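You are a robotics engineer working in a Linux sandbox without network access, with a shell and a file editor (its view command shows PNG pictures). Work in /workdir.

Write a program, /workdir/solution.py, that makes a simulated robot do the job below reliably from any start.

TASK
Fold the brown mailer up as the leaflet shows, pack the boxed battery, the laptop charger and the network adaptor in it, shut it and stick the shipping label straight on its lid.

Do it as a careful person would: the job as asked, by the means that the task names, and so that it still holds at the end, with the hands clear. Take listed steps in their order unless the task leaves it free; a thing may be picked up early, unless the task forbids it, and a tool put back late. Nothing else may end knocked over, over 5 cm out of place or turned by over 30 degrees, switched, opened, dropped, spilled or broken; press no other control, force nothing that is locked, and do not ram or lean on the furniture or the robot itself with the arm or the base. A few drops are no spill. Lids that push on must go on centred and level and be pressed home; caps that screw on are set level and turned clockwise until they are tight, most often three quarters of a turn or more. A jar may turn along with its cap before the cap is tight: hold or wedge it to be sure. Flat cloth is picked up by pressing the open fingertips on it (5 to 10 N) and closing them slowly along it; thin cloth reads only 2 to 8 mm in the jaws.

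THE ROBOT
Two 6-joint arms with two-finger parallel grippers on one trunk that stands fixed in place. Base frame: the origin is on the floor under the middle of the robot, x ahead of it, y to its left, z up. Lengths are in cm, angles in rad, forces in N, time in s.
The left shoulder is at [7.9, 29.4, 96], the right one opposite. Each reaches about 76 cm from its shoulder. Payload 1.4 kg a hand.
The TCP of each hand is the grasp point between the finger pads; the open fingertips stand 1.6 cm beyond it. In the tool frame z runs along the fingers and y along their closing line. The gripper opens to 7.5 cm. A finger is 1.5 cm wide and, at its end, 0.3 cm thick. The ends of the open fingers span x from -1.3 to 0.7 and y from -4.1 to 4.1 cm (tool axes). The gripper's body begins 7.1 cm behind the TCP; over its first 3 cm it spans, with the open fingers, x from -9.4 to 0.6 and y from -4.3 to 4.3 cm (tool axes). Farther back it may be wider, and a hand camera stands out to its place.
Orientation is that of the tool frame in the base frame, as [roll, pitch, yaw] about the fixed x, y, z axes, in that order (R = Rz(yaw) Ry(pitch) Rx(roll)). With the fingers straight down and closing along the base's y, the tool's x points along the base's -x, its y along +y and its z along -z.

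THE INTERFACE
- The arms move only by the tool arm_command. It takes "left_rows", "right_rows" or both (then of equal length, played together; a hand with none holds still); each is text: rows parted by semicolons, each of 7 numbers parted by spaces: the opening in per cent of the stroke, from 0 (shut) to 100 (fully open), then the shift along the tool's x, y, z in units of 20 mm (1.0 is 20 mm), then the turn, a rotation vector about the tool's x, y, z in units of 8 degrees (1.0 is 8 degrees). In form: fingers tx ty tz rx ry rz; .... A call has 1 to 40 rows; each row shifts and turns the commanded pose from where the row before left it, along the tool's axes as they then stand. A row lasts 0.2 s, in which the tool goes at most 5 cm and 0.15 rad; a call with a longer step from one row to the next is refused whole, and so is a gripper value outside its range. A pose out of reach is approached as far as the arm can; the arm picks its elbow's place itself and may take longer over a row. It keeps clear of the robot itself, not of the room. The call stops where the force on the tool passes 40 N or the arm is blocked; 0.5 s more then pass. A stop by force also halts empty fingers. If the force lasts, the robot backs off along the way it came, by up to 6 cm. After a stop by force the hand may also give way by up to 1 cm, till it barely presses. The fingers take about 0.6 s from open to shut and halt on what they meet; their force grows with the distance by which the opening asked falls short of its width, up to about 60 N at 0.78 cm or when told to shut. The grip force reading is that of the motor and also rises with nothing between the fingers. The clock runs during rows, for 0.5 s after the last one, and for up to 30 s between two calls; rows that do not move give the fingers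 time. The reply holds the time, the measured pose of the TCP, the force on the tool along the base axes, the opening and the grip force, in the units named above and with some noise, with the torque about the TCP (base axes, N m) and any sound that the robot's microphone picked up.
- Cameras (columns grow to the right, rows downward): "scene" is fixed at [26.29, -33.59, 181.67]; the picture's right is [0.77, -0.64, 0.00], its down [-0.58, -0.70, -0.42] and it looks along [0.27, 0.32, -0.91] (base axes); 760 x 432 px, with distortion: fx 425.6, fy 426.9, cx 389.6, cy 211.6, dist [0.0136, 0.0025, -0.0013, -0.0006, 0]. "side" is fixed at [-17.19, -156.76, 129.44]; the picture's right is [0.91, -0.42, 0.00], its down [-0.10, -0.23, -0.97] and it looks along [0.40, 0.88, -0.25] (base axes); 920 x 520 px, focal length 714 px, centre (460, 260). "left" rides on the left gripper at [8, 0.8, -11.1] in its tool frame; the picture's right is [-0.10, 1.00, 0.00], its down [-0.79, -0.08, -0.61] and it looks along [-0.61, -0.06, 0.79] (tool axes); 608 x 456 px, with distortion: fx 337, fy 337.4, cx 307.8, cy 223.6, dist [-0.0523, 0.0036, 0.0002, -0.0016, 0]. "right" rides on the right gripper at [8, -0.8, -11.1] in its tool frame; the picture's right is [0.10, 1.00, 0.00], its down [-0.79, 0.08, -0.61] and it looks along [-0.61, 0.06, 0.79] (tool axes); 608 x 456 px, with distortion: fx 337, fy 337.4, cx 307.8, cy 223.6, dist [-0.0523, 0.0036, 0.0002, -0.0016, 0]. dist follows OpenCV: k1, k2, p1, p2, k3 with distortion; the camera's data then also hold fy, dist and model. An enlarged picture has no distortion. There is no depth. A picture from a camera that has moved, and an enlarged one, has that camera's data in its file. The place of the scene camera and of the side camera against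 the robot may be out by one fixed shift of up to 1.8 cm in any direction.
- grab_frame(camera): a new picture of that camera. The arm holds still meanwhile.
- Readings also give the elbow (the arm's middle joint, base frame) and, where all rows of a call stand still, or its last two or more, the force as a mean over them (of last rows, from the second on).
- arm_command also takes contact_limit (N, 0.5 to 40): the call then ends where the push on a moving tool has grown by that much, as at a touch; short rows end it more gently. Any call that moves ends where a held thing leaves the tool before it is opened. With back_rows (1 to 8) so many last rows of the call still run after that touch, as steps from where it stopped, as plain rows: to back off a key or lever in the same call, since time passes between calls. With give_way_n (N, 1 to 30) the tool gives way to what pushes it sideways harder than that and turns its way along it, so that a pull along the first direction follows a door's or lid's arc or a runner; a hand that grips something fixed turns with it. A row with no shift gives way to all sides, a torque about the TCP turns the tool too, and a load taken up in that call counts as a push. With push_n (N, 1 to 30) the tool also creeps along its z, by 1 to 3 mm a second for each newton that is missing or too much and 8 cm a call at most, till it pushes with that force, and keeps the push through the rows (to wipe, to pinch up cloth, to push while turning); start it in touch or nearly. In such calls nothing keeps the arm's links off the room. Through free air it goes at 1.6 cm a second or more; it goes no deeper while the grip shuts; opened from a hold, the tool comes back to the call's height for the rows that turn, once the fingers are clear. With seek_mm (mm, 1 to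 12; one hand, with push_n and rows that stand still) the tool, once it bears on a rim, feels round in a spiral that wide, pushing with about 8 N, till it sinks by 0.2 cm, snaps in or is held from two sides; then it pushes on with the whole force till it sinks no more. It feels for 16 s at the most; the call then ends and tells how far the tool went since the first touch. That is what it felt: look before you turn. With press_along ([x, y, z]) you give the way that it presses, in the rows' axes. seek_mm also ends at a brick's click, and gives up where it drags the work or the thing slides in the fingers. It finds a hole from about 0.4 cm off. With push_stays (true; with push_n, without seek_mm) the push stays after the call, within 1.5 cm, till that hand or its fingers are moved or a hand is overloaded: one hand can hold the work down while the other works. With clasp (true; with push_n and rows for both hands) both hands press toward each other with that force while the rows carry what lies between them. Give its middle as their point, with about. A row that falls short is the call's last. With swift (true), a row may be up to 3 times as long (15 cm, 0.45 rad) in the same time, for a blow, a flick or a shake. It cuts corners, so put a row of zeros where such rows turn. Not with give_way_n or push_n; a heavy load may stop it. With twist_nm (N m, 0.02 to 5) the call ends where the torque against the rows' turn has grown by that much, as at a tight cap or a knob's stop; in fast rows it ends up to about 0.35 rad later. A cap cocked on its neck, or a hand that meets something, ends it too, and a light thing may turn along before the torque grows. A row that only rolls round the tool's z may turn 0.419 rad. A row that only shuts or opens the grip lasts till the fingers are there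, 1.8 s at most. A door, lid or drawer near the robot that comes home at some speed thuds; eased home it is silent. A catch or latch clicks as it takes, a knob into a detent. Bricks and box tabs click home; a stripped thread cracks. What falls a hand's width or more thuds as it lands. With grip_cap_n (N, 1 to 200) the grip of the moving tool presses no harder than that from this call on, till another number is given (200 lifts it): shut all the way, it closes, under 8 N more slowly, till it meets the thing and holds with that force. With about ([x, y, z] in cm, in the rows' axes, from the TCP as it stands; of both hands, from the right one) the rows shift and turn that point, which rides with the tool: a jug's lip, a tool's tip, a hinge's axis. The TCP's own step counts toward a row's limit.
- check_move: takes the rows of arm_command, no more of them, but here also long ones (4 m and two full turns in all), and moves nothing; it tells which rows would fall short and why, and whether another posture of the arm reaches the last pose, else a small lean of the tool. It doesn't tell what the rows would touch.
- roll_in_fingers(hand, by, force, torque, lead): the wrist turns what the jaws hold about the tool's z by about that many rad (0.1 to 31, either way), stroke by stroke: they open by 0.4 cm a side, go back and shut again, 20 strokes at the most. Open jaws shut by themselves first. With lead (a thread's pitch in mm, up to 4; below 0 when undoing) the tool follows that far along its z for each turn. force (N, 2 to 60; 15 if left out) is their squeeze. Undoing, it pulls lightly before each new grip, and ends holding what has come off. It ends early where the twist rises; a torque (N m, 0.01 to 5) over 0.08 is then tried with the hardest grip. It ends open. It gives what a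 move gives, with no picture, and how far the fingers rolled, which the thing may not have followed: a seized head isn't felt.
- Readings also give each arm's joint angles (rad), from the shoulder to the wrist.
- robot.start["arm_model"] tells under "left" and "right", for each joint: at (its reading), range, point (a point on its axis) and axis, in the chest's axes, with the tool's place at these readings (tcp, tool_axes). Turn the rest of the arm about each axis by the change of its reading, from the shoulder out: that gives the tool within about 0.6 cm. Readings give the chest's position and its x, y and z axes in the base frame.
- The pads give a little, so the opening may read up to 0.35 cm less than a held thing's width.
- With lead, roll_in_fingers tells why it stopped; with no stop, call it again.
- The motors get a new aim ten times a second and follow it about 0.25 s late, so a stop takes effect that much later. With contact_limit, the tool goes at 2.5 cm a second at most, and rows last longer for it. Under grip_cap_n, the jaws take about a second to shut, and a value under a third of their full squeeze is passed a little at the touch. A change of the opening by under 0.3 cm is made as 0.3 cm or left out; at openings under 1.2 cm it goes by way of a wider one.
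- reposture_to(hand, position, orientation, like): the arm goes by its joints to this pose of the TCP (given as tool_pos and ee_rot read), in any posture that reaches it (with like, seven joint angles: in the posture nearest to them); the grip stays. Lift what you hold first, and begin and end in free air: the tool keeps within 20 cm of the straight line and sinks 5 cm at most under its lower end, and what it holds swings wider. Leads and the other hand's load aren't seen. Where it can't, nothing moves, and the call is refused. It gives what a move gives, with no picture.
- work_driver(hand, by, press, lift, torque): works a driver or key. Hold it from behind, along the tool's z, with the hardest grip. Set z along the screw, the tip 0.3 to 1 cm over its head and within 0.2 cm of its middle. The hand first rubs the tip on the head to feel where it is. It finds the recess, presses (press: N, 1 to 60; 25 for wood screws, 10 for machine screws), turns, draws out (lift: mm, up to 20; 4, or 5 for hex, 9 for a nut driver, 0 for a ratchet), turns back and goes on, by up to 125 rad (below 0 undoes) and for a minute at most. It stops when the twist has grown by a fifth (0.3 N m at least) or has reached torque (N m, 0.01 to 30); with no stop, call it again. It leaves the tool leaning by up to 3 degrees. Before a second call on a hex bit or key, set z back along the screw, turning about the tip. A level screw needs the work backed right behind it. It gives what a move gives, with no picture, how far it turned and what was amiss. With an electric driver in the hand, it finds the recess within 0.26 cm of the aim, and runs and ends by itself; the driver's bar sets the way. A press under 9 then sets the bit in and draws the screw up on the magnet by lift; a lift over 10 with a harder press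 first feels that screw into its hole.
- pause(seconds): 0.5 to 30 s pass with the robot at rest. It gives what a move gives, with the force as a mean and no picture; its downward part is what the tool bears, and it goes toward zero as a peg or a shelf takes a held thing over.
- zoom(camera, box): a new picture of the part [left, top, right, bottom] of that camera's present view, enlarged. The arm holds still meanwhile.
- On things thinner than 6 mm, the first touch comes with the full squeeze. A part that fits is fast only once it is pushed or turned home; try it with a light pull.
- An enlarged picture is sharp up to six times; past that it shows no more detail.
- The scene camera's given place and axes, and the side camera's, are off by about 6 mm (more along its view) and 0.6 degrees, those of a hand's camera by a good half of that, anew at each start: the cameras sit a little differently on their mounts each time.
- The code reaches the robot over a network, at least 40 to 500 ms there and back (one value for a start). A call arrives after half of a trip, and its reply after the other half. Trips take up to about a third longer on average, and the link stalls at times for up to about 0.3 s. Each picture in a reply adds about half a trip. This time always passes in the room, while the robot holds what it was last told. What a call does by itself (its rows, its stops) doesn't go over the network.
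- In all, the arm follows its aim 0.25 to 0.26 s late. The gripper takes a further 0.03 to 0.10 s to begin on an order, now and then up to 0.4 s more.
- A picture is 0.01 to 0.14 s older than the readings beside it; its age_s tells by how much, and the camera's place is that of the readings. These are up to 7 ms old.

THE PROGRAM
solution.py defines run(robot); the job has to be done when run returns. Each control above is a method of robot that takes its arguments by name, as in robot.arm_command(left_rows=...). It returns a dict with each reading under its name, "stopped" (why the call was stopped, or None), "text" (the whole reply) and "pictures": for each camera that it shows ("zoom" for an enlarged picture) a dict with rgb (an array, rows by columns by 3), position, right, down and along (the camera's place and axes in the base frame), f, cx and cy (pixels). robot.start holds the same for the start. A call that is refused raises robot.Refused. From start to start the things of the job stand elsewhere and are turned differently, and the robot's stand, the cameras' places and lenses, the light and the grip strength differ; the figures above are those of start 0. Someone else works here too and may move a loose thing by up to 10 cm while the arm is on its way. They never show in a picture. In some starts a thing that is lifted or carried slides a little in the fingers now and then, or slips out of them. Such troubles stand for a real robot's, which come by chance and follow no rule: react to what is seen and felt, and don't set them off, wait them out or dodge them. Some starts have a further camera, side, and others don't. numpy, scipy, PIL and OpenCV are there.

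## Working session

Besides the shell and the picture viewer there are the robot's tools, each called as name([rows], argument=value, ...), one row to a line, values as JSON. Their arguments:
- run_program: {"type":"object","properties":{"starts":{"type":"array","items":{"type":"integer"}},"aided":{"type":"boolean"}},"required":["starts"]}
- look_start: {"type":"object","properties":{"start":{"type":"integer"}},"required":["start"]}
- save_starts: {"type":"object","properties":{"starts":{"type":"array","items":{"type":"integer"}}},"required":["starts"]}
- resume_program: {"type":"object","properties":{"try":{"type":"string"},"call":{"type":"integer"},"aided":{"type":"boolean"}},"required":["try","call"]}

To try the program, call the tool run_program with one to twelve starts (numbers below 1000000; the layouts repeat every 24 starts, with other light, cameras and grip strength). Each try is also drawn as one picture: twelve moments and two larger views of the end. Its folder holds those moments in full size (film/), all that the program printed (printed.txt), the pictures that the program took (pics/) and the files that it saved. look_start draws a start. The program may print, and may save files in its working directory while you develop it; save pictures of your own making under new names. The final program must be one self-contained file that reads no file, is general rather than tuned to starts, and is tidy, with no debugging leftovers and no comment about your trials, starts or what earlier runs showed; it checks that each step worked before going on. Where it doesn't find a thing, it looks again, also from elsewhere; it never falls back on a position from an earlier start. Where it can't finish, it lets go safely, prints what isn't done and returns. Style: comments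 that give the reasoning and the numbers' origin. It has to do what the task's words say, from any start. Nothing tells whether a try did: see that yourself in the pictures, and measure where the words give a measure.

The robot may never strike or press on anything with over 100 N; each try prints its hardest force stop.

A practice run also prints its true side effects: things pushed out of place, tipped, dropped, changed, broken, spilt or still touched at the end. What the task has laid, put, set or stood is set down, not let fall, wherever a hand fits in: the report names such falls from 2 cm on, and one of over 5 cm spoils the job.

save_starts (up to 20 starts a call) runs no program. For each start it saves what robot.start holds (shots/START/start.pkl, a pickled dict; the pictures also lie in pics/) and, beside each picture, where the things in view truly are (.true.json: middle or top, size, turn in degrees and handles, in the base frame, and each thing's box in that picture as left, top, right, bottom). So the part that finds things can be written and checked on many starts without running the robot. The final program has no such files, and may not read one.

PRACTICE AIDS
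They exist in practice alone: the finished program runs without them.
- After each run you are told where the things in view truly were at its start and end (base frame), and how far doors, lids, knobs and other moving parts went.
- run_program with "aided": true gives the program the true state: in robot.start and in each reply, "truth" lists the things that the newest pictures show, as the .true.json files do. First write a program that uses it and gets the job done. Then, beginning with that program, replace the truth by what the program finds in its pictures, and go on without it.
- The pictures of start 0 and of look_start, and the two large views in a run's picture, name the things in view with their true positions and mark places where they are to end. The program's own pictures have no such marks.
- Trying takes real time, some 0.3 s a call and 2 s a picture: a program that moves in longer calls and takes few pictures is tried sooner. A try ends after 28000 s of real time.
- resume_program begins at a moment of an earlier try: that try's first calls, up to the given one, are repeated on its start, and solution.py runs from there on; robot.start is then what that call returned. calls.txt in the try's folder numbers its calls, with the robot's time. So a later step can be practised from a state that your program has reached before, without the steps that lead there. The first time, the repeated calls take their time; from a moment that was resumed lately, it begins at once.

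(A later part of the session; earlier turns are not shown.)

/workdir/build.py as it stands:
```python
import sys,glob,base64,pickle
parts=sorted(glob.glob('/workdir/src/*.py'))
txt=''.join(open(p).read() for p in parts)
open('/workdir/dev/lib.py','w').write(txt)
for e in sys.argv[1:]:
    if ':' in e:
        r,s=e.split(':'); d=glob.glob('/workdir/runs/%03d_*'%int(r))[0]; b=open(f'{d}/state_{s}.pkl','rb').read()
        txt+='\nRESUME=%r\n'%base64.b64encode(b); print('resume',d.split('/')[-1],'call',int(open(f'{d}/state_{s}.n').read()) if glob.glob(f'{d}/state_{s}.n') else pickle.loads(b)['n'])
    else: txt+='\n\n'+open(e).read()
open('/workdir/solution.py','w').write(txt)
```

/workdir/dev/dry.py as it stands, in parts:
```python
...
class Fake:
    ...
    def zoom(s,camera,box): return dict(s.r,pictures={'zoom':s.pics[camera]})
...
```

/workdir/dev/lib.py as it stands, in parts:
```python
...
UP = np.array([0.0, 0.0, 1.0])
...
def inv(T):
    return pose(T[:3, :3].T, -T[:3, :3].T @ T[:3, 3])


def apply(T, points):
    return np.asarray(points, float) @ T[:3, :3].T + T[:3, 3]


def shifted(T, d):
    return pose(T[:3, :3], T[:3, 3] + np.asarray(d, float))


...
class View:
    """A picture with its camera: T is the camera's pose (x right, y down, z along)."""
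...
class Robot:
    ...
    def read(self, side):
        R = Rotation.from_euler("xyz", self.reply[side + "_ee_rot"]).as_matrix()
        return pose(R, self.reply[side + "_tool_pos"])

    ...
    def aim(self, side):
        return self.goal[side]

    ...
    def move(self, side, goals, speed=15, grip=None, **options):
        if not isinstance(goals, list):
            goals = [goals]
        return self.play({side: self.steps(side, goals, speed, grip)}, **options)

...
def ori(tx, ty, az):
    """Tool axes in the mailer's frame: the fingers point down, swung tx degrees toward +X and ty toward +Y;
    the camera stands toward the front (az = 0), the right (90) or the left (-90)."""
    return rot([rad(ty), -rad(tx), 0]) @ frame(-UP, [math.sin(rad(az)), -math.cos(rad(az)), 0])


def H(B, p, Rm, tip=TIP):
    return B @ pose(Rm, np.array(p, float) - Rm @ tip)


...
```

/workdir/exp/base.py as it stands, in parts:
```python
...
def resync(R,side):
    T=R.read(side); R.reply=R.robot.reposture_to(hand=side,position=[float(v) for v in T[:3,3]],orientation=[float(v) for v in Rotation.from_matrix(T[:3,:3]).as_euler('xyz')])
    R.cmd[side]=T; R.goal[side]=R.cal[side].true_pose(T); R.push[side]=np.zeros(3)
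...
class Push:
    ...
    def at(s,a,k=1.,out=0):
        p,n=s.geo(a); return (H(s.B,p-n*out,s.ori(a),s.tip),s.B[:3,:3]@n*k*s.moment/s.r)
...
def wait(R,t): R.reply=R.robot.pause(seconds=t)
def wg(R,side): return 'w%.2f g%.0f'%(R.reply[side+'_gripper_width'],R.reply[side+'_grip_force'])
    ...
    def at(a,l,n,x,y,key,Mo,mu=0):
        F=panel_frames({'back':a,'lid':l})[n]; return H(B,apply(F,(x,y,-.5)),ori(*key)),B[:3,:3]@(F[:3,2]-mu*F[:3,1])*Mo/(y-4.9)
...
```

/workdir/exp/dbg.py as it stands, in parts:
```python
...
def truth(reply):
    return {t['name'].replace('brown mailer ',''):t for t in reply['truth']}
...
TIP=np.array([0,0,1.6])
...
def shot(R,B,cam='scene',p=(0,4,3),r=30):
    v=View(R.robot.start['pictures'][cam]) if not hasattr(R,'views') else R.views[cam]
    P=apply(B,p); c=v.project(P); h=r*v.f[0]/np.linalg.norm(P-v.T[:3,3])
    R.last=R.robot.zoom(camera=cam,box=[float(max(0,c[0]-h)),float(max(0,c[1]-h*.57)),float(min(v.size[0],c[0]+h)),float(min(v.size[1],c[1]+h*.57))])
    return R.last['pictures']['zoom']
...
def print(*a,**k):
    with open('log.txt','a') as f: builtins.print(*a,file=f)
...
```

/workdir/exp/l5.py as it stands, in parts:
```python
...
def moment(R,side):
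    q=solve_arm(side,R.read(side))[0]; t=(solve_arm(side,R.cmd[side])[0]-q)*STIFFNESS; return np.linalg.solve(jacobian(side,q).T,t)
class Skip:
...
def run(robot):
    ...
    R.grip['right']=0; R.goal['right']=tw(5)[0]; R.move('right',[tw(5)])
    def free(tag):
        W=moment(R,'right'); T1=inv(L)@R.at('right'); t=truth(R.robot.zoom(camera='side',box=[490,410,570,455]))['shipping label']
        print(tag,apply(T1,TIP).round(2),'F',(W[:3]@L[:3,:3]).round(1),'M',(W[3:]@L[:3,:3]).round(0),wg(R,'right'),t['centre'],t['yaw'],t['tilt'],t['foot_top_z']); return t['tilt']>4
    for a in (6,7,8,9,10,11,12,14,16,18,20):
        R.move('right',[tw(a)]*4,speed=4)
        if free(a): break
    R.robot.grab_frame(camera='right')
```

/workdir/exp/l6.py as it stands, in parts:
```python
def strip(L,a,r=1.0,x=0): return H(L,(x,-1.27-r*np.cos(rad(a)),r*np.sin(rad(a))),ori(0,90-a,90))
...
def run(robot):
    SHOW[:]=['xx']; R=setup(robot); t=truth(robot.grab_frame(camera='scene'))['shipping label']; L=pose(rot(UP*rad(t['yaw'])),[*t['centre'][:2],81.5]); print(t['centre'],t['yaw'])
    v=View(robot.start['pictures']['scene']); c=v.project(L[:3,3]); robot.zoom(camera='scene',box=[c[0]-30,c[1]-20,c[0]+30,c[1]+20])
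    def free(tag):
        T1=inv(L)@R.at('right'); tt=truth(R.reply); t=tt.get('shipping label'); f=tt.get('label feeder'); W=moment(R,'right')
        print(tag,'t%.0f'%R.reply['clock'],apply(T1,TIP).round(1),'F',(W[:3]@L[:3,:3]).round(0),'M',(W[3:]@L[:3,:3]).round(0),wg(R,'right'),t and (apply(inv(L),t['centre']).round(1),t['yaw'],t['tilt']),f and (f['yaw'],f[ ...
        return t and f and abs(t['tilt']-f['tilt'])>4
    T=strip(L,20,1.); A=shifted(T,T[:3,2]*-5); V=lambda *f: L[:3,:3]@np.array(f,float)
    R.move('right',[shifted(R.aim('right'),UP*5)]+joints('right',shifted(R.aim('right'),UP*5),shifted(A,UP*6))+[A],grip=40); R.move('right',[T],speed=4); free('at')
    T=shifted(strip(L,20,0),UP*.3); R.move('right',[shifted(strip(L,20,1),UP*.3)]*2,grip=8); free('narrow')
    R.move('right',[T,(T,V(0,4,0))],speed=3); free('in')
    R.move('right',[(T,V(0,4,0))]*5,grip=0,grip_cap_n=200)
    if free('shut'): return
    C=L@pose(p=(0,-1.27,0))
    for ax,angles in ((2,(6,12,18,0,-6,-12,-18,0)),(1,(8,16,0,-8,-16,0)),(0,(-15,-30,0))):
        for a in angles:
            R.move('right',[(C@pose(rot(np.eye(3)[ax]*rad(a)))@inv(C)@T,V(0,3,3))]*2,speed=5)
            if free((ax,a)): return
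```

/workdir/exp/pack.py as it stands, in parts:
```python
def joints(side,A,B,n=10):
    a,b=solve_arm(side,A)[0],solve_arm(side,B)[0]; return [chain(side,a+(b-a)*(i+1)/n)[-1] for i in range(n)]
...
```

run_program(starts=[4], aided=true)

```text
start 4: the program ran to its end; ended at 42 s after 24 calls; force stops 0; side effects: sp label is still touched; picture: runs/085_start4/film.png
truly, at the start (base frame, cm): brown mailer middle [45.3, 2.2, 74.1], turned -81.0 degrees; boxed battery middle [56.8, 41.1, 74.8], turned -91.0 degrees; brown mailer inside top [45.7, 2.2, 74.3], turned -81.0 degrees; laptop charger middle [33.1, 35.3, 75.1], turned 85.0 degrees; network adaptor middle [58.2, -16.3, 74.8], turned 33.0 degrees; shipping label middle [58.4, -30.0, 81.5], turned -102.0 degrees; brown mailer left front ear middle [35.1, 12.9, 74.1], turned to -0.0 degrees (shut 90.0, open 0.0); brown mailer left inner wall middle [42.0, 23.8, 74.1], turned to 0.0 degrees (shut 90.0, open 0.0); brown mailer left wall top middle [42.6, 19.9, 74.1], turned to 0.0 degrees (shut 90.0, open 0.0); brown mailer left outer wall middle [43.2, 16.0, 74.1], turned to -0.0 degrees (shut 90.0, open 0.0); brown mailer left back ear middle [51.7, 15.4, 74.1], turned to 0.0 degrees (shut 90.0, open 0.0); brown mailer front wall middle [36.8, 0.9, 74.1], turned to -0.0 degrees (shut 90.0, open 0.0); brown mailer left lid wing middle [60.1, 16.4, 74.1], turned to 0.0 degrees (shut 90.0, open 0.0); brown mailer back wall middle [53.7, 3.4, 74.1], turned to -0.0 degrees (shut 90.0, open 0.0); brown mailer right inner wall middle [48.5, -19.5, 74.1], turned to 0.0 degrees (shut 90.0, open 0.0); brown mailer right front ear middle [38.8, -11.1, 74.1], turned to -0.0 degrees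 (shut 90.0, open 0.0)
truly, at the end (base frame, cm): brown mailer middle [45.3, 2.2, 74.1], turned -81.0 degrees; boxed battery middle [56.8, 41.1, 74.8], turned -91.0 degrees; brown mailer inside top [45.7, 2.2, 74.3], turned -81.0 degrees; laptop charger middle [33.1, 35.3, 75.1], turned 85.0 degrees; network adaptor middle [58.2, -16.3, 74.8], turned 33.0 degrees; shipping label middle [58.5, -30.1, 82.0], turned -101.0 degrees; label feeder middle [62.9, -31.0, 77.7], turned -101.0 degrees; brown mailer right inner wall middle [48.5, -19.5, 74.1], turned to 0.0 degrees (shut 90.0, open 0.0); brown mailer right wall top middle [48.0, -15.6, 74.1], turned to 0.0 degrees (shut 90.0, open 0.0); brown mailer right outer wall middle [47.4, -11.7, 74.1], turned to -0.0 degrees (shut 90.0, open 0.0); brown mailer right back ear middle [55.4, -8.6, 74.1], turned to 0.0 degrees (shut 90.0, open 0.0); brown mailer right lid wing middle [63.7, -7.0, 74.1], turned to 0.0 degrees (shut 90.0, open 0.0); brown mailer right front ear middle [38.8, -11.1, 74.1], turned to -0.0 degrees (shut 90.0, open 0.0); brown mailer left front ear middle [35.1, 12.9, 74.1], turned to -0.0 degrees (shut 90.0, open 0.0); brown mailer left inner wall middle [42.0, 23.8, 74.1], turned to 0.0 degrees (shut 90.0, open 0.0); brown mailer left wall top middle [42.6, 19.9, 74.1], turned to 0.0 degrees (shut 90.0, open 0.0)
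truly, parts that move: brown mailer left front ear turns from 90 (shut) to 0 (open) degrees: -0 at the start, -0 to -0 on the way, -0 at the end; brown mailer left inner wall turns from 90 (shut) to 0 (open) degrees: 0 at the start, 0 to 0 on the way, 0 at the end; brown mailer left wall top turns from 90 (shut) to 0 (open) degrees: 0 at the start, 0 to 0 on the way, 0 at the end; brown mailer left outer wall turns from 90 (shut) to 0 (open) degrees: -0 at the start, -0 to -0 on the way, -0 at the end; brown mailer left back ear turns from 90 (shut) to 0 (open) degrees: 0 at the start, 0 to 0 on the way, 0 at the end; brown mailer front wall turns from 90 (shut) to 0 (open) degrees: -0 at the start, -0 to -0 on the way, -0 at the end; brown mailer left lid wing turns from 90 (shut) to 0 (open) degrees: 0 at the start, 0 to 0 on the way, 0 at the end; brown mailer back wall turns from 90 (shut) to 0 (open) degrees: -0 at the start, -0 to -0 on the way, -0 at the end
```

```bash
cd /workdir; dev/log 200 | sed 's/array//g'
```

```text
[58.4, -30.0, 81.5] -102.0
!! tight right -0.08 [-0.46 0.13 1.38 1.62 0.06 -0.44]
at t8 [-0. -2.4 0.5] F [-1. 4. -1.] M [-13. -13. -22.] w3.00 g0 (([0., 0., 0.]), -102.0, 0) (-102.0, 0)
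narrow t9 [-0. -2.5 0.3] F [-0. 2. 2.] M [-79. 5. -10.] w0.63 g0 (([0. , 0. , 0.1]), -102.0, 0) (-102.0, 0)
in t11 [-0.1 -1.3 0.9] F [-0. 8. -2.] M [-17. -9. -19.] w0.66 g1 (([0.1, 0.1, 0.8]), -102.0, 0) (-102.0, 0)
shut t17 [-0.1 -1.4 0.5] F [0. 6. -3.] M [50. -7. 2.] w0.03 g16 (([0.1, 0.1, 0.5]), -102.0, 0) (-102.0, 0)
(2, 6) t19 [-0.2 -1.3 0.6] F [2. 5. 4.] M [-39. -5. 51.] w0.06 g16 (([0.1, 0.1, 0.5]), -102.0, 0) (-102.0, 0)
(2, 12) t20 [-0.3 -1.3 0.6] F [4. 4. 5.] M [-80. -8. 95.] w0.09 g18 (([0.1, 0.1, 0.5]), -102.0, 0) (-102.0, 0)
(2, 18) t21 [-0.5 -1.3 0.6] F [3. 5. 4.] M [-63. -30. 78.] w0.12 g21 (([0.1, 0.1, 0.5]), -102.0, 0) (-102.0, 0)
(2, 0) t23 [-0.2 -1.3 0.6] F [-4. 8. 1.] M [-30. -31. -106.] w0.03 g17 (([0.1, 0.1, 0.5]), -102.0, 0) (-102.0, 0)
(2, -6) t24 [-0.1 -1.4 0.6] F [-3. 9. -1.] M [26. -20. -101.] w0.06 g17 (([0.1, 0.1, 0.5]), -102.0, 0) (-102.0, 0)
(2, -12) t25 [0. -1.5 0.6] F [-4. 10. 0.] M [-40. -10. -146.] w0.06 g18 (([0.1, 0.1, 0.5]), -102.0, 0) (-102.0, 0)
(2, -18) t26 [0.1 -1.5 0.6] F [-3. 8. -1.] M [26. -12. -97.] w0.12 g20 (([0.1, 0.1, 0.6]), -102.0, 0) (-102.0, 0)
(2, 0) t28 [-0.1 -1.2 0.5] F [2. 3. 5.] M [-67. 27. 49.] w0.03 g16 (([0.1, 0.1, 0.5]), -102.0, 0) (-102.0, 0)
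(1, 8) t29 [-0.2 -1.2 0.5] F [3. 1. 4.] M [-19. 63. 46.] w0.15 g22 (([0.1, 0.1, 0.5]), -102.0, 0) (-102.0, 0)
(1, 16) t31 [-0.2 -1.2 0.6] F [2. 2. 4.] M [-27. 88. 25.] w0.27 g52 (([0.1, 0.1, 0.6]), -102.0, 0) (-102.0, 0)
(1, 0) t33 [-0.4 -1.3 0.5] F [-5. 9. -2.] M [64. -54. -144.] w0.03 g52 (([0.1, 0.1, 0.5]), -102.0, 0) (-102.0, 0)
(1, -8) t34 [-0.3 -1.3 0.5] F [-4. 9. -1.] M [67. -123. -88.] w0.06 g52 (([0.1, 0.1, 0.5]), -102.0, 0) (-102.0, 0)
(1, -16) t35 [-0.2 -1.3 0.5] F [-3. 9. -0.] M [42. -130. -79.] w0.21 g52 (([0.1, 0.1, 0.4]), -102.0, 0) (-102.0, 0)
(1, 0) t37 [-0.1 -1.2 0.5] F [3. 1. 7.] M [-110. 45. 74.] w0.03 g52 (([0.1, 0.1, 0.5]), -101.0, 0) (-101.0, 0)
(0, -15) t38 [-0.1 -1.1 0.6] F [1. 4. 5.] M [-100. 38. 23.] w0.03 g52 (([0.2, 0.1, 0.8]), -101.0, 0) (-101.0, 0)
(0, -30) t40 [-0.1 -1. 0.6] F [-1. 9. 4.] M [-164. -1. -34.] w0.03 g52 (([0.2, 0.1, 1.]), -101.0, 0) (-101.0, 0)
(0, 0) t42 [-0. -1.2 0.5] F [0. 3. -0.] M [100. -8. 10.] w0.03 g52 (([0.1, 0.1, 0.5]), -101.0, 0) (-101.0, 0)
```

```bash
cd /workdir; cat runs/083_start4/calls.txt | tr '\n' ';'; echo; cat runs/073_start4/calls.txt | tr '\n' ';'; python3 - <<'E'
s=open('/workdir/exp/l5.py').read()
i=s.index("    def free(tag):")
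s=s[:i]+'''    def free(tag):
        W=moment(R,'right'); T1=inv(L)@R.at('right'); t=truth(R.reply)['shipping label']
        print(tag,'t%.0f'%R.reply['clock'],apply(T1,TIP).round(2),'F',(W[:3]@L[:3,:3]).round(1),'M',(W[3:]@L[:3,:3]).round(0),wg(R,'right'),t['centre'],t['yaw'],t['tilt'],t['foot_top_z']); return t['tilt']>4
    for i in range(8): R.robot.zoom(camera='side',box=[490,410,570,455])
    wait(R,1)
    if free('zooms'): return
    wait(R,30)
    if free('30s'): return
    for a in (6,7,8,8.5,9,9.5,10,11,12,14,16,18,20):
        R.move('right',[tw(a)]*4,speed=4)
        if free(a): break
'''
open('/workdir/exp/l7.py','w').write(s)
E
python3 build.py exp/dbg.py exp/cal4.py exp/base.py exp/e.py exp/pack.py exp/l7.py
```

```text
1 0.1 s grab_frame;2 4.9 s arm_command;3 6.9 s arm_command;4 8.8 s arm_command;5 10.4 s arm_command;6 11.4 s arm_command;7 11.6 s zoom;8 13.1 s arm_command;9 13.2 s zoom;10 14.8 s arm_command;11 14.9 s zoom;12 16.4 s arm_command;13 16.6 s zoom;14 18.1 s arm_command;15 18.2 s zoom;16 18.4 s grab_frame;
1 0.1 s grab_frame;2 4.9 s arm_command;3 6.9 s arm_command;4 8.8 s arm_command;5 10.4 s arm_command;6 11.4 s arm_command;7 11.6 s zoom;8 12.7 s arm_command;9 12.8 s zoom;10 14.0 s arm_command;11 14.1 s zoom;
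```

resume_program(try="073_start4", call=7, aided=true)

```text
start 4: the program ran to its end; ended at 56 s after 17 calls; force stops 0; side effects: sp label is still touched; picture: runs/086_start4/film.png
truly, at the start (base frame, cm): brown mailer middle [45.3, 2.2, 74.1], turned -81.0 degrees; boxed battery middle [56.8, 41.1, 74.8], turned -91.0 degrees; brown mailer inside top [45.7, 2.2, 74.3], turned -81.0 degrees; laptop charger middle [33.1, 35.3, 75.1], turned 85.0 degrees; network adaptor middle [58.2, -16.3, 74.8], turned 33.0 degrees; shipping label middle [58.4, -30.0, 81.5], turned -102.0 degrees; brown mailer left front ear middle [35.1, 12.9, 74.1], turned to -0.0 degrees (shut 90.0, open 0.0); brown mailer left inner wall middle [42.0, 23.8, 74.1], turned to 0.0 degrees (shut 90.0, open 0.0); brown mailer left wall top middle [42.6, 19.9, 74.1], turned to 0.0 degrees (shut 90.0, open 0.0); brown mailer left outer wall middle [43.2, 16.0, 74.1], turned to -0.0 degrees (shut 90.0, open 0.0); brown mailer left back ear middle [51.7, 15.4, 74.1], turned to 0.0 degrees (shut 90.0, open 0.0); brown mailer front wall middle [36.8, 0.9, 74.1], turned to -0.0 degrees (shut 90.0, open 0.0); brown mailer left lid wing middle [60.1, 16.4, 74.1], turned to 0.0 degrees (shut 90.0, open 0.0); brown mailer back wall middle [53.7, 3.4, 74.1], turned to -0.0 degrees (shut 90.0, open 0.0); brown mailer right inner wall middle [48.5, -19.5, 74.1], turned to 0.0 degrees (shut 90.0, open 0.0); brown mailer right front ear middle [38.8, -11.1, 74.1], turned to -0.0 degrees (shut 90.0, open 0.0)
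truly, at the end (base frame, cm): brown mailer middle [45.3, 2.2, 74.1], turned -81.0 degrees; boxed battery middle [56.8, 41.1, 74.8], turned -91.0 degrees; brown mailer inside top [45.7, 2.2, 74.3], turned -81.0 degrees; laptop charger middle [33.1, 35.3, 75.1], turned 85.0 degrees; network adaptor middle [58.2, -16.3, 74.8], turned 33.0 degrees; shipping label middle [59.3, -30.3, 82.9], turned -100.0 degrees; label feeder middle [62.8, -30.9, 77.7], turned -102.0 degrees; brown mailer right inner wall middle [48.5, -19.5, 74.1], turned to 0.0 degrees (shut 90.0, open 0.0); brown mailer right wall top middle [48.0, -15.6, 74.1], turned to 0.0 degrees (shut 90.0, open 0.0); brown mailer right outer wall middle [47.4, -11.7, 74.1], turned to -0.0 degrees (shut 90.0, open 0.0); brown mailer right back ear middle [55.4, -8.6, 74.1], turned to 0.0 degrees (shut 90.0, open 0.0); brown mailer right lid wing middle [63.7, -7.0, 74.1], turned to 0.0 degrees (shut 90.0, open 0.0); brown mailer left front ear middle [35.1, 12.9, 74.1], turned to -0.0 degrees (shut 90.0, open 0.0); brown mailer left inner wall middle [42.0, 23.8, 74.1], turned to 0.0 degrees (shut 90.0, open 0.0); brown mailer right front ear middle [38.8, -11.1, 74.1], turned to -0.0 degrees (shut 90.0, open 0.0); brown mailer left wall top middle [42.6, 19.9, 74.1], turned to 0.0 degrees (shut 90.0, open 0.0)
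truly, parts that move: brown mailer left front ear turns from 90 (shut) to 0 (open) degrees: -0 at the start, -0 to -0 on the way, -0 at the end; brown mailer left inner wall turns from 90 (shut) to 0 (open) degrees: 0 at the start, 0 to 0 on the way, 0 at the end; brown mailer left wall top turns from 90 (shut) to 0 (open) degrees: 0 at the start, 0 to 0 on the way, 0 at the end; brown mailer left outer wall turns from 90 (shut) to 0 (open) degrees: -0 at the start, -0 to -0 on the way, -0 at the end; brown mailer left back ear turns from 90 (shut) to 0 (open) degrees: 0 at the start, 0 to 0 on the way, 0 at the end; brown mailer front wall turns from 90 (shut) to 0 (open) degrees: -0 at the start, -0 to -0 on the way, -0 at the end; brown mailer left lid wing turns from 90 (shut) to 0 (open) degrees: 0 at the start, 0 to 0 on the way, 0 at the end; brown mailer back wall turns from 90 (shut) to 0 (open) degrees: -0 at the start, -0 to -0 on the way, -0 at the end
```

```bash
cd /workdir; dev/log 200 | sed 's/array//g'
```

```text
zooms t15 [-0.12 -2.38 1.13] F [2.1 7.4 1.] M [-35. -1. 59.] w0.03 g48 [58.4, -30.1, 82.2] -102.0 0 [81.5, 82.9]
30s t46 [-0.17 -2.38 1.15] F [0.9 8.1 0.3] M [-27. -16. 30.] w0.03 g48 [58.4, -30.1, 82.2] -102.0 0 [81.5, 82.9]
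6 t47 [-0.18 -2.35 1.13] F [1.5 7.4 0.6] M [-22. -13. 48.] w0.03 g48 [58.4, -30.1, 82.2] -102.0 0 [81.5, 82.9]
7 t49 [-0.19 -2.34 1.11] F [3.9 5.7 1.] M [-2. 11. 109.] w0.03 g48 [58.4, -30.1, 82.2] -102.0 0 [81.5, 82.9]
8 t50 [-0.21 -2.35 1.11] F [3.8 6.3 1.4] M [-21. 7. 110.] w0.03 g49 [58.4, -30.1, 82.2] -102.0 0 [81.5, 82.9]
8.5 t52 [-0.22 -2.32 1.1] F [2.4 7.2 2.] M [-55. -14. 78.] w0.03 g48 [58.4, -30.1, 82.2] -102.0 0 [81.5, 82.8]
9 t53 [-0.21 -2.33 1.1] F [3.2 6.9 2.] M [-50. -5. 97.] w0.03 g49 [58.4, -30.1, 82.2] -102.0 0 [81.5, 82.8]
9.5 t54 [-0.22 -2.33 1.11] F [1.2 8.3 1.6] M [-61. -34. 52.] w0.03 g49 [58.4, -30.1, 82.2] -102.0 0 [81.5, 82.8]
10 t56 [-0.12 -1.51 2.32] F [0.7 4.9 3.1] M [-102. 4. 30.] w0.03 g49 [59.3, -30.3, 82.9] -100.0 12 [81.7, 84.1]
```

```bash
cd /workdir; python3 - <<'E'
s=open('/workdir/exp/l6.py').read()
i=s.index("    T=strip(L,20,1.)")
s=s[:i]+'''    V=lambda *f: L[:3,:3]@np.array(f,float); P=lambda x,y,z: H(L,(x,y,z),ori(0,20,0))
    R.move('right',[shifted(R.aim('right'),UP*5)]+joints('right',shifted(R.aim('right'),UP*5),P(0,0,6))+[P(0,0,2)],grip=0)
    def test(tag):
        if R.reply['stopped']: print(R.reply['stopped'][:100]); resync(R,'right')
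        R.move('right',[P(0,0,2),P(-2.4,-3,2)],speed=8); R.move('right',[P(-2.4,-3,-.8)],speed=4); ok=free(tag); R.move('right',[P(-2.4,-3,2),P(0,0,2)],speed=8); return ok
    if test('first'): return
    for f in (20,34):
        R.move('right',[P(0,0,0),(P(0,0,0),V(0,0,-f))],speed=4); free(('press',f))
        if test(f): return
    for v in (8,16,24):
        R.move('right',[P(0,0,5)]); R.move('right',[P(0,0,-3)],speed=v); free(('tap',v))
        if test(v): return
'''
open('/workdir/exp/l8.py','w').write(s)
E
python3 build.py exp/dbg.py exp/cal4.py exp/base.py exp/e.py exp/pack.py exp/l8.py
```

```text
(no output)
```

run_program(starts=[4], aided=true)

```text
start 4: the program ran to its end; ended at 53 s after 30 calls; force stops 1, the hardest at 40 N; side effects: none; picture: runs/087_start4/film.png
truly, at the start (base frame, cm): brown mailer middle [45.3, 2.2, 74.1], turned -81.0 degrees; boxed battery middle [56.8, 41.1, 74.8], turned -91.0 degrees; brown mailer inside top [45.7, 2.2, 74.3], turned -81.0 degrees; laptop charger middle [33.1, 35.3, 75.1], turned 85.0 degrees; network adaptor middle [58.2, -16.3, 74.8], turned 33.0 degrees; shipping label middle [58.4, -30.0, 81.5], turned -102.0 degrees; brown mailer left front ear middle [35.1, 12.9, 74.1], turned to -0.0 degrees (shut 90.0, open 0.0); brown mailer left inner wall middle [42.0, 23.8, 74.1], turned to 0.0 degrees (shut 90.0, open 0.0); brown mailer left wall top middle [42.6, 19.9, 74.1], turned to 0.0 degrees (shut 90.0, open 0.0); brown mailer left outer wall middle [43.2, 16.0, 74.1], turned to -0.0 degrees (shut 90.0, open 0.0); brown mailer left back ear middle [51.7, 15.4, 74.1], turned to 0.0 degrees (shut 90.0, open 0.0); brown mailer front wall middle [36.8, 0.9, 74.1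], turned to -0.0 degrees (shut 90.0, open 0.0); brown mailer left lid wing middle [60.1, 16.4, 74.1], turned to 0.0 degrees (shut 90.0, open 0.0); brown mailer back wall middle [53.7, 3.4, 74.1], turned to -0.0 degrees (shut 90.0, open 0.0); brown mailer right inner wall middle [48.5, -19.5, 74.1], turned to 0.0 degrees (shut 90.0, open 0.0); brown mailer right front ear middle [38.8, -11.1, 74.1], turned to -0.0 degrees (shut 90.0, open 0.0)
truly, at the end (base frame, cm): brown mailer middle [45.3, 2.2, 74.1], turned -81.0 degrees; boxed battery middle [56.8, 41.1, 74.8], turned -91.0 degrees; brown mailer inside top [45.7, 2.2, 74.3], turned -81.0 degrees; laptop charger middle [33.1, 35.3, 75.1], turned 85.0 degrees; network adaptor middle [58.2, -16.3, 74.8], turned 33.0 degrees; shipping label middle [58.4, -30.0, 81.5], turned -102.0 degrees; label feeder middle [62.8, -31.0, 77.7], turned -102.0 degrees; brown mailer right inner wall middle [48.5, -19.5, 74.1], turned to 0.0 degrees (shut 90.0, open 0.0); brown mailer right wall top middle [48.0, -15.6, 74.1], turned to 0.0 degrees (shut 90.0, open 0.0); brown mailer right outer wall middle [47.4, -11.7, 74.1], turned to -0.0 degrees (shut 90.0, open 0.0); brown mailer right back ear middle [55.4, -8.6, 74.1], turned to 0.0 degrees (shut 90.0, open 0.0); brown mailer right lid wing middle [63.7, -7.0, 74.1], turned to 0.0 degrees (shut 90.0, open 0.0); brown mailer left front ear middle [35.1, 12.9, 74.1], turned to -0.0 degrees (shut 90.0, open 0.0); brown mailer left inner wall middle [42.0, 23.8, 74.1], turned to 0.0 degrees (shut 90.0, open 0.0); brown mailer left wall top middle [42.6, 19.9, 74.1], turned to 0.0 degrees (shut 90.0, open 0.0); brown mailer left outer wall middle [43.2, 16.0, 74.1], turned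 to -0.0 degrees (shut 90.0, open 0.0)
truly, parts that move: brown mailer left front ear turns from 90 (shut) to 0 (open) degrees: -0 at the start, -0 to -0 on the way, -0 at the end; brown mailer left inner wall turns from 90 (shut) to 0 (open) degrees: 0 at the start, 0 to 0 on the way, 0 at the end; brown mailer left wall top turns from 90 (shut) to 0 (open) degrees: 0 at the start, 0 to 0 on the way, 0 at the end; brown mailer left outer wall turns from 90 (shut) to 0 (open) degrees: -0 at the start, -0 to -0 on the way, -0 at the end; brown mailer left back ear turns from 90 (shut) to 0 (open) degrees: 0 at the start, 0 to 0 on the way, 0 at the end; brown mailer front wall turns from 90 (shut) to 0 (open) degrees: -0 at the start, -0 to -0 on the way, -0 at the end; brown mailer left lid wing turns from 90 (shut) to 0 (open) degrees: 0 at the start, 0 to 0 on the way, 0 at the end; brown mailer back wall turns from 90 (shut) to 0 (open) degrees: -0 at the start, -0 to -0 on the way, -0 at the end
```

```bash
cd /workdir; dev/log 200 | sed 's/array//g'
```

```text
[58.4, -30.0, 81.5] -102.0
!! tight right -0.08 [-0.46 0.13 1.38 1.62 0.06 -0.44]
first t9 [-2.4 -2.8 -0.3] F [-1. 2. -1.] M [-51. -26. -3.] w0.00 g35 (([0.1, 0. , -0.3]), -102.0, 0) (-102.0, 0)
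('press', 20) t13 [0.2 -0.3 0.] F [-1. 3. -20.] M [-85. -9. 3.] w0.00 g36 (([0., 0., 0.]), -102.0, 0) (-102.0, 0)
20 t18 [-2.4 -3. -0.3] F [-2. 7. -0.] M [-181. -60. -3.] w0.00 g36 (([0.1, 0. , -0.3]), -102.0, 0) (-102.0, 0)
('press', 34) t23 [0.2 -0.8 -1.] F [2. -7. -33.] M [152. 46. 6.] w0.00 g35 (([0., 0., 0.]), -102.0, 0) (-102.0, 0)
34 t29 [-2.4 -3. -0.3] F [-2. 4. -1.] M [-102. -36. -6.] w0.00 g35 (([0.1, 0. , -0.3]), -102.0, 0) (-102.0, 0)
('tap', 8) t33 [0. -0.1 0.3] F [0. 0. -12.] M [119. 40. 7.] w0.00 g35 (([0., 0., 0.]), -102.0, 0) (-102.0, 0)
8 t36 [-2.4 -2.9 -0.3] F [-2. 6. -1.] M [-142. -51. -6.] w0.00 g35 (([0.1, 0. , -0.3]), -102.0, 0) (-102.0, 0)
('tap', 16) t40 [0.1 0.1 0.3] F [-1. 6. -10.] M [-43. 2. 7.] w0.00 g35 (([0., 0., 0.]), -102.0, 0) (-102.0, 0)
16 t44 [-2.4 -2.9 -0.3] F [-2. 7. -1.] M [-185. -60. -5.] w0.00 g35 (([0.1, 0. , -0.3]), -102.0, 0) (-102.0, 0)
('tap', 24) t47 [-0.1 0.2 0.7] F [0. 0. 0.] M [0. 0. 0.] w0.00 g0 (([0., 0., 0.]), -102.0, 0) (-102.0, 0)
stopped in row 2 (right hand): the force on the tool passed its limit at 40 N (the readings are from
24 t51 [-2.4 -2.8 -0.2] F [-2. 5. -1.] M [-121. -48. -5.] w0.00 g0 (([0.1, 0. , -0.3]), -102.0, 0) (-102.0, 0)
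```

```bash
cd /workdir; grep -n "r in\|strip(L" runs/079_start4/*.py 2>/dev/null | tail -5; ls runs/079_start4; python3 - <<'E'
s=open('/workdir/exp/l6.py').read()
i=s.index("    T=strip(L,20,1.)")
s=s[:i].replace("f and (f['yaw'],f['tilt']))","t['foot_top_z'],f and (f['yaw'],f['tilt']))")+'''    V=lambda *f: L[:3,:3]@np.array(f,float); T=strip(L,25,-.3); A=shifted(T,T[:3,2]*-5)
    R.move('right',[shifted(R.aim('right'),UP*5)]+joints('right',shifted(R.aim('right'),UP*5),shifted(A,UP*6))+[A],grip=30)
    for d in (3,2.5,2,1.6,1.2,.8,.4,0,-.4):
        R.move('right',[shifted(T,T[:3,2]*-d)],speed=4)
        if free(d): break
    L2=L.copy(); R.views={c:View(robot.start['pictures'][c]) for c in ('scene','side')}; shot(R,L,'side',(0,-1,0),8)
'''
open('/workdir/exp/l8.py','w').write(s)
E
python3 build.py exp/dbg.py exp/cal4.py exp/base.py exp/e.py exp/pack.py exp/l8.py
```

```text
424:            self.reply = self.robot.arm_command(**{s + "_rows": ";".join(r) for s, r in rows.items()}, **options)
476:    for fr in frames or ():
880:def strip(L,a,r=1.0,x=0): return H(L,(x,-1.27-r*np.cos(rad(a)),r*np.sin(rad(a))),ori(0,90-a,90))
890:    for r in (.5,.1,-.3):
891:        T=strip(L,25,r,x=0); A=shifted(T,T[:3,2]*-5)
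calls.txt
film
film.png
log.txt
pics
printed.txt
solution.py
state_take.pkl
```

run_program(starts=[4], aided=true)

```text
start 4: the program ran to its end; ended at 14 s after 13 calls; force stops 0; side effects: none; picture: runs/088_start4/film.png
truly, at the start (base frame, cm): brown mailer middle [45.3, 2.2, 74.1], turned -81.0 degrees; boxed battery middle [56.8, 41.1, 74.8], turned -91.0 degrees; brown mailer inside top [45.7, 2.2, 74.3], turned -81.0 degrees; laptop charger middle [33.1, 35.3, 75.1], turned 85.0 degrees; network adaptor middle [58.2, -16.3, 74.8], turned 33.0 degrees; shipping label middle [58.4, -30.0, 81.5], turned -102.0 degrees; brown mailer left front ear middle [35.1, 12.9, 74.1], turned to -0.0 degrees (shut 90.0, open 0.0); brown mailer left inner wall middle [42.0, 23.8, 74.1], turned to 0.0 degrees (shut 90.0, open 0.0); brown mailer left wall top middle [42.6, 19.9, 74.1], turned to 0.0 degrees (shut 90.0, open 0.0); brown mailer left outer wall middle [43.2, 16.0, 74.1], turned to -0.0 degrees (shut 90.0, open 0.0); brown mailer left back ear middle [51.7, 15.4, 74.1], turned to 0.0 degrees (shut 90.0, open 0.0); brown mailer front wall middle [36.8, 0.9, 74.1], turned to -0.0 degrees (shut 90.0, open 0.0); brown mailer left lid wing middle [60.1, 16.4, 74.1], turned to 0.0 degrees (shut 90.0, open 0.0); brown mailer back wall middle [53.7, 3.4, 74.1], turned to -0.0 degrees (shut 90.0, open 0.0); brown mailer right inner wall middle [48.5, -19.5, 74.1], turned to 0.0 degrees (shut 90.0, open 0.0); brown mailer right front ear middle [38.8, -11.1, 74.1], turned to -0.0 degrees (shut 90.0, open 0.0)
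truly, at the end (base frame, cm): brown mailer middle [45.3, 2.2, 74.1], turned -81.0 degrees; boxed battery middle [56.8, 41.1, 74.8], turned -91.0 degrees; brown mailer inside top [45.7, 2.2, 74.3], turned -81.0 degrees; laptop charger middle [33.1, 35.3, 75.1], turned 85.0 degrees; network adaptor middle [58.2, -16.3, 74.8], turned 33.0 degrees; shipping label middle [58.4, -30.0, 81.5], turned -102.0 degrees; label feeder middle [62.8, -31.0, 77.7], turned -102.0 degrees; brown mailer right inner wall middle [48.5, -19.5, 74.1], turned to 0.0 degrees (shut 90.0, open 0.0); brown mailer right wall top middle [48.0, -15.6, 74.1], turned to 0.0 degrees (shut 90.0, open 0.0); brown mailer right outer wall middle [47.4, -11.7, 74.1], turned to -0.0 degrees (shut 90.0, open 0.0); brown mailer right back ear middle [55.4, -8.6, 74.1], turned to 0.0 degrees (shut 90.0, open 0.0); brown mailer right lid wing middle [63.7, -7.0, 74.1], turned to 0.0 degrees (shut 90.0, open 0.0); brown mailer right front ear middle [38.8, -11.1, 74.1], turned to -0.0 degrees (shut 90.0, open 0.0); brown mailer left front ear middle [35.1, 12.9, 74.1], turned to -0.0 degrees (shut 90.0, open 0.0); brown mailer left inner wall middle [42.0, 23.8, 74.1], turned to 0.0 degrees (shut 90.0, open 0.0); brown mailer left wall top middle [42.6, 19.9, 74.1], turned to 0.0 degrees (shut 90.0, open 0.0)
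truly, parts that move: brown mailer left front ear turns from 90 (shut) to 0 (open) degrees: -0 at the start, -0 to -0 on the way, -0 at the end; brown mailer left inner wall turns from 90 (shut) to 0 (open) degrees: 0 at the start, 0 to 0 on the way, 0 at the end; brown mailer left wall top turns from 90 (shut) to 0 (open) degrees: 0 at the start, 0 to 0 on the way, 0 at the end; brown mailer left outer wall turns from 90 (shut) to 0 (open) degrees: -0 at the start, -0 to -0 on the way, -0 at the end; brown mailer left back ear turns from 90 (shut) to 0 (open) degrees: 0 at the start, 0 to 0 on the way, 0 at the end; brown mailer front wall turns from 90 (shut) to 0 (open) degrees: -0 at the start, -0 to -0 on the way, -0 at the end; brown mailer left lid wing turns from 90 (shut) to 0 (open) degrees: 0 at the start, 0 to 0 on the way, 0 at the end; brown mailer back wall turns from 90 (shut) to 0 (open) degrees: -0 at the start, -0 to -0 on the way, -0 at the end
```

```bash
cd /workdir; dev/log 200 | sed 's/array//g'; cat exp/l4.py | tail -14
```

```text
[58.4, -30.0, 81.5] -102.0
!! tight right -0.08 [-0.46 0.13 1.38 1.62 0.06 -0.44]
3 t7 [-0. -3.8 1.2] F [0. 2. -1.] M [-4. -7. 6.] w2.22 g0 (([0., 0., 0.]), -102.0, 0) [81.5, 81.6] (-102.0, 0)
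2.5 t8 [0. -3.3 1.1] F [-0. 2. -1.] M [7. -14. -8.] w2.22 g0 (([0., 0., 0.]), -102.0, 0) [81.5, 81.6] (-102.0, 0)
2 t9 [-0. -2.8 0.9] F [-0. 2. -2.] M [23. -12. 1.] w2.22 g0 (([0., 0., 0.]), -102.0, 0) [81.5, 81.6] (-102.0, 0)
1.6 t10 [0.1 -2.5 0.7] F [-1. 3. -1.] M [0. -17. -17.] w2.22 g0 (([0., 0., 0.]), -102.0, 0) [81.5, 81.6] (-102.0, 0)
1.2 t10 [0.1 -2.1 0.7] F [-1. 2. -3.] M [46. -21. -13.] w2.22 g0 (([0., 0., 0.]), -102.0, 0) [81.5, 81.6] (-102.0, 0)
0.8 t11 [0. -1.9 0.5] F [-1. 4. -3.] M [30. -23. -18.] w2.22 g0 (([0., 0., 0.]), -102.0, 0) [81.5, 81.6] (-102.0, 0)
0.4 t12 [0. -1.5 0.2] F [-1. 4. -2.] M [5. -21. -21.] w2.22 g0 (([0., 0., 0.]), -102.0, 0) [81.5, 81.6] (-102.0, 0)
0 t13 [0. -1.1 0.1] F [-1. 4. -2.] M [8. -22. -22.] w2.22 g0 (([0., 0., 0.]), -102.0, 0) [81.5, 81.6] (-102.0, 0)
-0.4 t14 [0.1 -0.7 -0.1] F [-1. 3. -3.] M [29. -22. -14.] w2.22 g0 (([0., 0., 0.]), -102.0, 0) [81.5, 81.6] (-102.0, 0)
    q=solve_arm(side,R.read(side))[0]; t=(solve_arm(side,R.cmd[side])[0]-q)*STIFFNESS; return np.linalg.solve(jacobian(side,q).T,t)
def take(R):
    B,V=box(R); L=R.mem['L']=labpose(R)
    def free(tag):
        W=moment(R,'right'); T1=inv(L)@R.at('right'); t=truth(R.robot.zoom(camera='side',box=[450,380,620,500]))['shipping label']
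        print(tag,apply(T1,TIP).round(1),'F',(W[:3]@L[:3,:3]).round(1),'M',(W[3:]@L[:3,:3]).round(0),wg(R,'right'),t['centre'],t['yaw'],t['tilt'],t['foot_top_z']); return t['tilt']>8
    T=H(L,(0,0,0),ori(0,40,90)); R.move('right',joints('right',R.aim('right'),shifted(T,UP*3)),grip=0); R.move('right',[T,(T,UP*-3)],speed=3); free('top')
    R.move('right',[(T,UP*-8)],speed=3); free('top')
    R.move('right',[T,shifted(T,UP*3)],speed=3); free('off')
    T=strip(L,30,1,x=0); A=shifted(T,T[:3,2]*-5)
    R.move('right',[A],grip=44); R.move('right',[T],speed=4); free('at')
    R.move('right',[T]*5,grip=0,grip_cap_n=200); free('shut')
    R.move('right',[shifted(T,UP*2)],speed=4); free('up')
def run(robot): SHOW[:]=['xx']; steps_run(robot,[take])
```

```bash
cd /workdir; python3 - <<'E'
s=open('/workdir/exp/l6.py').read()
i=s.index("    T=strip(L,20,1.)")
s=s[:i].replace("f and (f['yaw'],f['tilt']))","t['foot_top_z'],f and (apply(inv(L),f['centre']).round(1),f['yaw']))")+'''    V=lambda *f: L[:3,:3]@np.array(f,float); P=lambda x,y,z: H(L,(x,y,z),ori(0,20,0))
    R.move('right',[shifted(R.aim('right'),UP*5)]+joints('right',shifted(R.aim('right'),UP*5),P(0,0,6))+[P(0,0,2)],grip=0)
    def test(tag):
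        if R.reply['stopped']: print(R.reply['stopped'][:100]); resync(R,'right')
        R.move('right',[shifted(R.aim('right'),UP*3),P(-2.4,-3,2)],speed=8); R.move('right',[P(-2.4,-3,-.8)],speed=4); ok=free(tag); R.move('right',[P(-2.4,-3,2)],speed=8); return ok
    for v,o in ((2,1),(2,3),(8,1),(16,1),(24,1)):
        R.move('right',[P(8.5,-3,2),P(8.5,-3,-.8)]); R.move('right',[P(4-o,-3,-.8)],speed=v)
        if free(('side',v)): return
        R.move('right',[P(6,-3,-.8)])
        if test(v): return
    for v,o in ((2,1),(8,1),(16,1)):
        R.move('right',[P(0,-9,2),P(0,-9,-.8)]); R.move('right',[P(0,-4.4+o,-.8)],speed=v)
        if free(('front',v)): return
        R.move('right',[P(0,-7,-.8)])
        if test(v): return
'''
open('/workdir/exp/l8.py','w').write(s)
E
python3 build.py exp/dbg.py exp/cal4.py exp/base.py exp/e.py exp/pack.py exp/l8.py
```

```text
(no output)
```

run_program(starts=[4], aided=true)

```text
start 4: the program ran to its end; ended at 79 s after 51 calls; force stops 0; side effects: none; picture: runs/089_start4/film.png
truly, at the start (base frame, cm): brown mailer middle [45.3, 2.2, 74.1], turned -81.0 degrees; boxed battery middle [56.8, 41.1, 74.8], turned -91.0 degrees; brown mailer inside top [45.7, 2.2, 74.3], turned -81.0 degrees; laptop charger middle [33.1, 35.3, 75.1], turned 85.0 degrees; network adaptor middle [58.2, -16.3, 74.8], turned 33.0 degrees; shipping label middle [58.4, -30.0, 81.5], turned -102.0 degrees; brown mailer left front ear middle [35.1, 12.9, 74.1], turned to -0.0 degrees (shut 90.0, open 0.0); brown mailer left inner wall middle [42.0, 23.8, 74.1], turned to 0.0 degrees (shut 90.0, open 0.0); brown mailer left wall top middle [42.6, 19.9, 74.1], turned to 0.0 degrees (shut 90.0, open 0.0);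 brown mailer left outer wall middle [43.2, 16.0, 74.1], turned to -0.0 degrees (shut 90.0, open 0.0); brown mailer left back ear middle [51.7, 15.4, 74.1], turned to 0.0 degrees (shut 90.0, open 0.0); brown mailer front wall middle [36.8, 0.9, 74.1], turned to -0.0 degrees (shut 90.0, open 0.0); brown mailer left lid wing middle [60.1, 16.4, 74.1], turned to 0.0 degrees (shut 90.0, open 0.0); brown mailer back wall middle [53.7, 3.4, 74.1], turned to -0.0 degrees (shut 90.0, open 0.0); brown mailer right inner wall middle [48.5, -19.5, 74.1], turned to 0.0 degrees (shut 90.0, open 0.0); brown mailer right front ear middle [38.8, -11.1, 74.1], turned to -0.0 degrees (shut 90.0, open 0.0)
truly, at the end (base frame, cm): brown mailer middle [45.3, 2.2, 74.1], turned -81.0 degrees; boxed battery middle [56.8, 41.1, 74.8], turned -91.0 degrees; brown mailer inside top [45.7, 2.2, 74.3], turned -81.0 degrees; laptop charger middle [33.1, 35.3, 75.1], turned 85.0 degrees; network adaptor middle [58.2, -16.3, 74.8], turned 33.0 degrees; shipping label middle [58.4, -30.0, 81.5], turned -102.0 degrees; label feeder middle [62.8, -30.9, 77.7], turned -102.0 degrees; brown mailer right inner wall middle [48.5, -19.5, 74.1], turned to 0.0 degrees (shut 90.0, open 0.0); brown mailer right wall top middle [48.0, -15.6, 74.1], turned to 0.0 degrees (shut 90.0, open 0.0); brown mailer right outer wall middle [47.4, -11.7, 74.1], turned to -0.0 degrees (shut 90.0, open 0.0); brown mailer right back ear middle [55.4, -8.6, 74.1], turned to 0.0 degrees (shut 90.0, open 0.0); brown mailer right lid wing middle [63.7, -7.0, 74.1], turned to 0.0 degrees (shut 90.0, open 0.0); brown mailer right front ear middle [38.8, -11.1, 74.1], turned to -0.0 degrees (shut 90.0, open 0.0); brown mailer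 left front ear middle [35.1, 12.9, 74.1], turned to -0.0 degrees (shut 90.0, open 0.0); brown mailer left inner wall middle [42.0, 23.8, 74.1], turned to 0.0 degrees (shut 90.0, open 0.0); brown mailer left wall top middle [42.6, 19.9, 74.1], turned to 0.0 degrees (shut 90.0, open 0.0)
truly, parts that move: brown mailer left front ear turns from 90 (shut) to 0 (open) degrees: -0 at the start, -0 to -0 on the way, -0 at the end; brown mailer left inner wall turns from 90 (shut) to 0 (open) degrees: 0 at the start, 0 to 0 on the way, 0 at the end; brown mailer left wall top turns from 90 (shut) to 0 (open) degrees: 0 at the start, 0 to 0 on the way, 0 at the end; brown mailer left outer wall turns from 90 (shut) to 0 (open) degrees: -0 at the start, -0 to -0 on the way, -0 at the end; brown mailer left back ear turns from 90 (shut) to 0 (open) degrees: 0 at the start, 0 to 0 on the way, 0 at the end; brown mailer front wall turns from 90 (shut) to 0 (open) degrees: -0 at the start, -0 to -0 on the way, -0 at the end; brown mailer left lid wing turns from 90 (shut) to 0 (open) degrees: 0 at the start, 0 to 0 on the way, 0 at the end; brown mailer back wall turns from 90 (shut) to 0 (open) degrees: -0 at the start, -0 to -0 on the way, -0 at the end
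```

```bash
cd /workdir; dev/log 200 | sed 's/array//g'
```

```text
[58.4, -30.0, 81.5] -102.0
!! tight right -0.08 [-0.46 0.13 1.38 1.62 0.06 -0.44]
('side', 2) t11 [3.9 -2.9 -0.7] F [-2. 3. 0.] M [-73. -24. -8.] w0.00 g35 (([0., 0., 0.]), -102.0, 0) [81.4, 81.6] (([0.1, 4.5, -3.8]), -102.0)
2 t16 [-2.2 -2.9 -0.3] F [-3. 6. -1.] M [-161. -77. -12.] w0.00 g35 (([0.1, 0. , -0.3]), -102.0, 0) [80.8, 81.6] (([0.1, 4.5, -3.8]), -102.0)
('side', 2) t23 [3.7 -2.9 -0.6] F [-5. 2. -1.] M [-44. -32. -15.] w0.00 g35 (([0., 0., 0.]), -102.0, 0) [81.4, 81.6] (([-0. , 4.5, -3.8]), -102.0)
2 t27 [-2.7 -2.7 -0.3] F [0. 1. -1.] M [-21. -3. -2.] w0.00 g35 (([0.1, 0. , -0.3]), -102.0, 0) [80.7, 81.6] (([-0. , 4.5, -3.8]), -102.0)
('side', 8) t32 [3.9 -2.9 -0.8] F [-2. 6. 1.] M [-169. -31. -4.] w0.00 g36 (([0., 0., 0.]), -102.0, 0) [81.4, 81.6] (([-0. , 4.5, -3.8]), -102.0)
8 t36 [-2.5 -2.8 -0.3] F [0. -1. -2.] M [46. 9. -7.] w0.00 g35 (([0.1, 0. , -0.3]), -102.0, 0) [80.8, 81.6] (([-0. , 4.5, -3.8]), -102.0)
('side', 16) t40 [3.9 -3. -0.8] F [-3. 5. 0.] M [-131. -46. -15.] w0.00 g36 (([0., 0., 0.]), -102.0, 0) [81.4, 81.6] (([-0. , 4.5, -3.8]), -102.0)
16 t44 [-2.4 -2.8 -0.3] F [0. -2. -2.] M [74. 8. -9.] w0.00 g36 (([0.1, 0. , -0.3]), -102.0, 0) [80.8, 81.6] (([-0. , 4.5, -3.8]), -102.0)
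('side', 24) t48 [3.9 -2.9 -0.9] F [-1. -10. -1.] M [277. 15. -9.] w0.00 g35 (([0., 0., 0.]), -102.0, 0) [81.4, 81.6] (([-0. , 4.5, -3.8]), -102.0)
24 t52 [-2.4 -2.8 -0.3] F [-2. 3. -1.] M [-75. -37. -11.] w0.00 g35 (([0. , 0. , -0.3]), -102.0, 0) [80.8, 81.6] (([-0. , 4.5, -3.8]), -102.0)
('front', 2) t58 [-0.1 -4.2 -1.2] F [1. 3. 1.] M [-48. 14. 6.] w0.00 g35 (([0. , 0. , -0.2]), -102.0, 0) [81.0, 81.6] (([-0. , 4.5, -3.8]), -102.0)
2 t62 [-2.5 -2.8 -0.4] F [0. -2. -2.] M [68. 10. -8.] w0.00 g35 (([0. , 0. , -0.3]), -102.0, 0) [80.7, 81.6] (([-0. , 4.5, -3.8]), -102.0)
('front', 8) t66 [-0.1 -4.2 -1.2] F [0. 4. 1.] M [-88. 1. 4.] w0.00 g35 (([0. , 0. , -0.2]), -102.0, 0) [81.0, 81.6] (([-0. , 4.5, -3.8]), -102.0)
8 t70 [-2.5 -2.6 -0.4] F [0. -3. -1.] M [78. 7. -10.] w0.00 g36 (([0.1, 0. , -0.4]), -102.0, 0) [80.7, 81.6] (([-0. , 4.5, -3.8]), -102.0)
('front', 16) t74 [-0.3 -4.2 -1.2] F [0. 7. 1.] M [-159. -4. 9.] w0.00 g34 (([0. , 0. , -0.2]), -102.0, 0) [81.0, 81.6] (([-0. , 4.5, -3.8]), -102.0)
16 t78 [-2.4 -2.8 -0.4] F [-0. -1. -1.] M [28. -5. -9.] w0.00 g35 (([0. , 0. , -0.3]), -102.0, 0) [80.8, 81.6] (([-0. , 4.5, -3.8]), -102.0)
```

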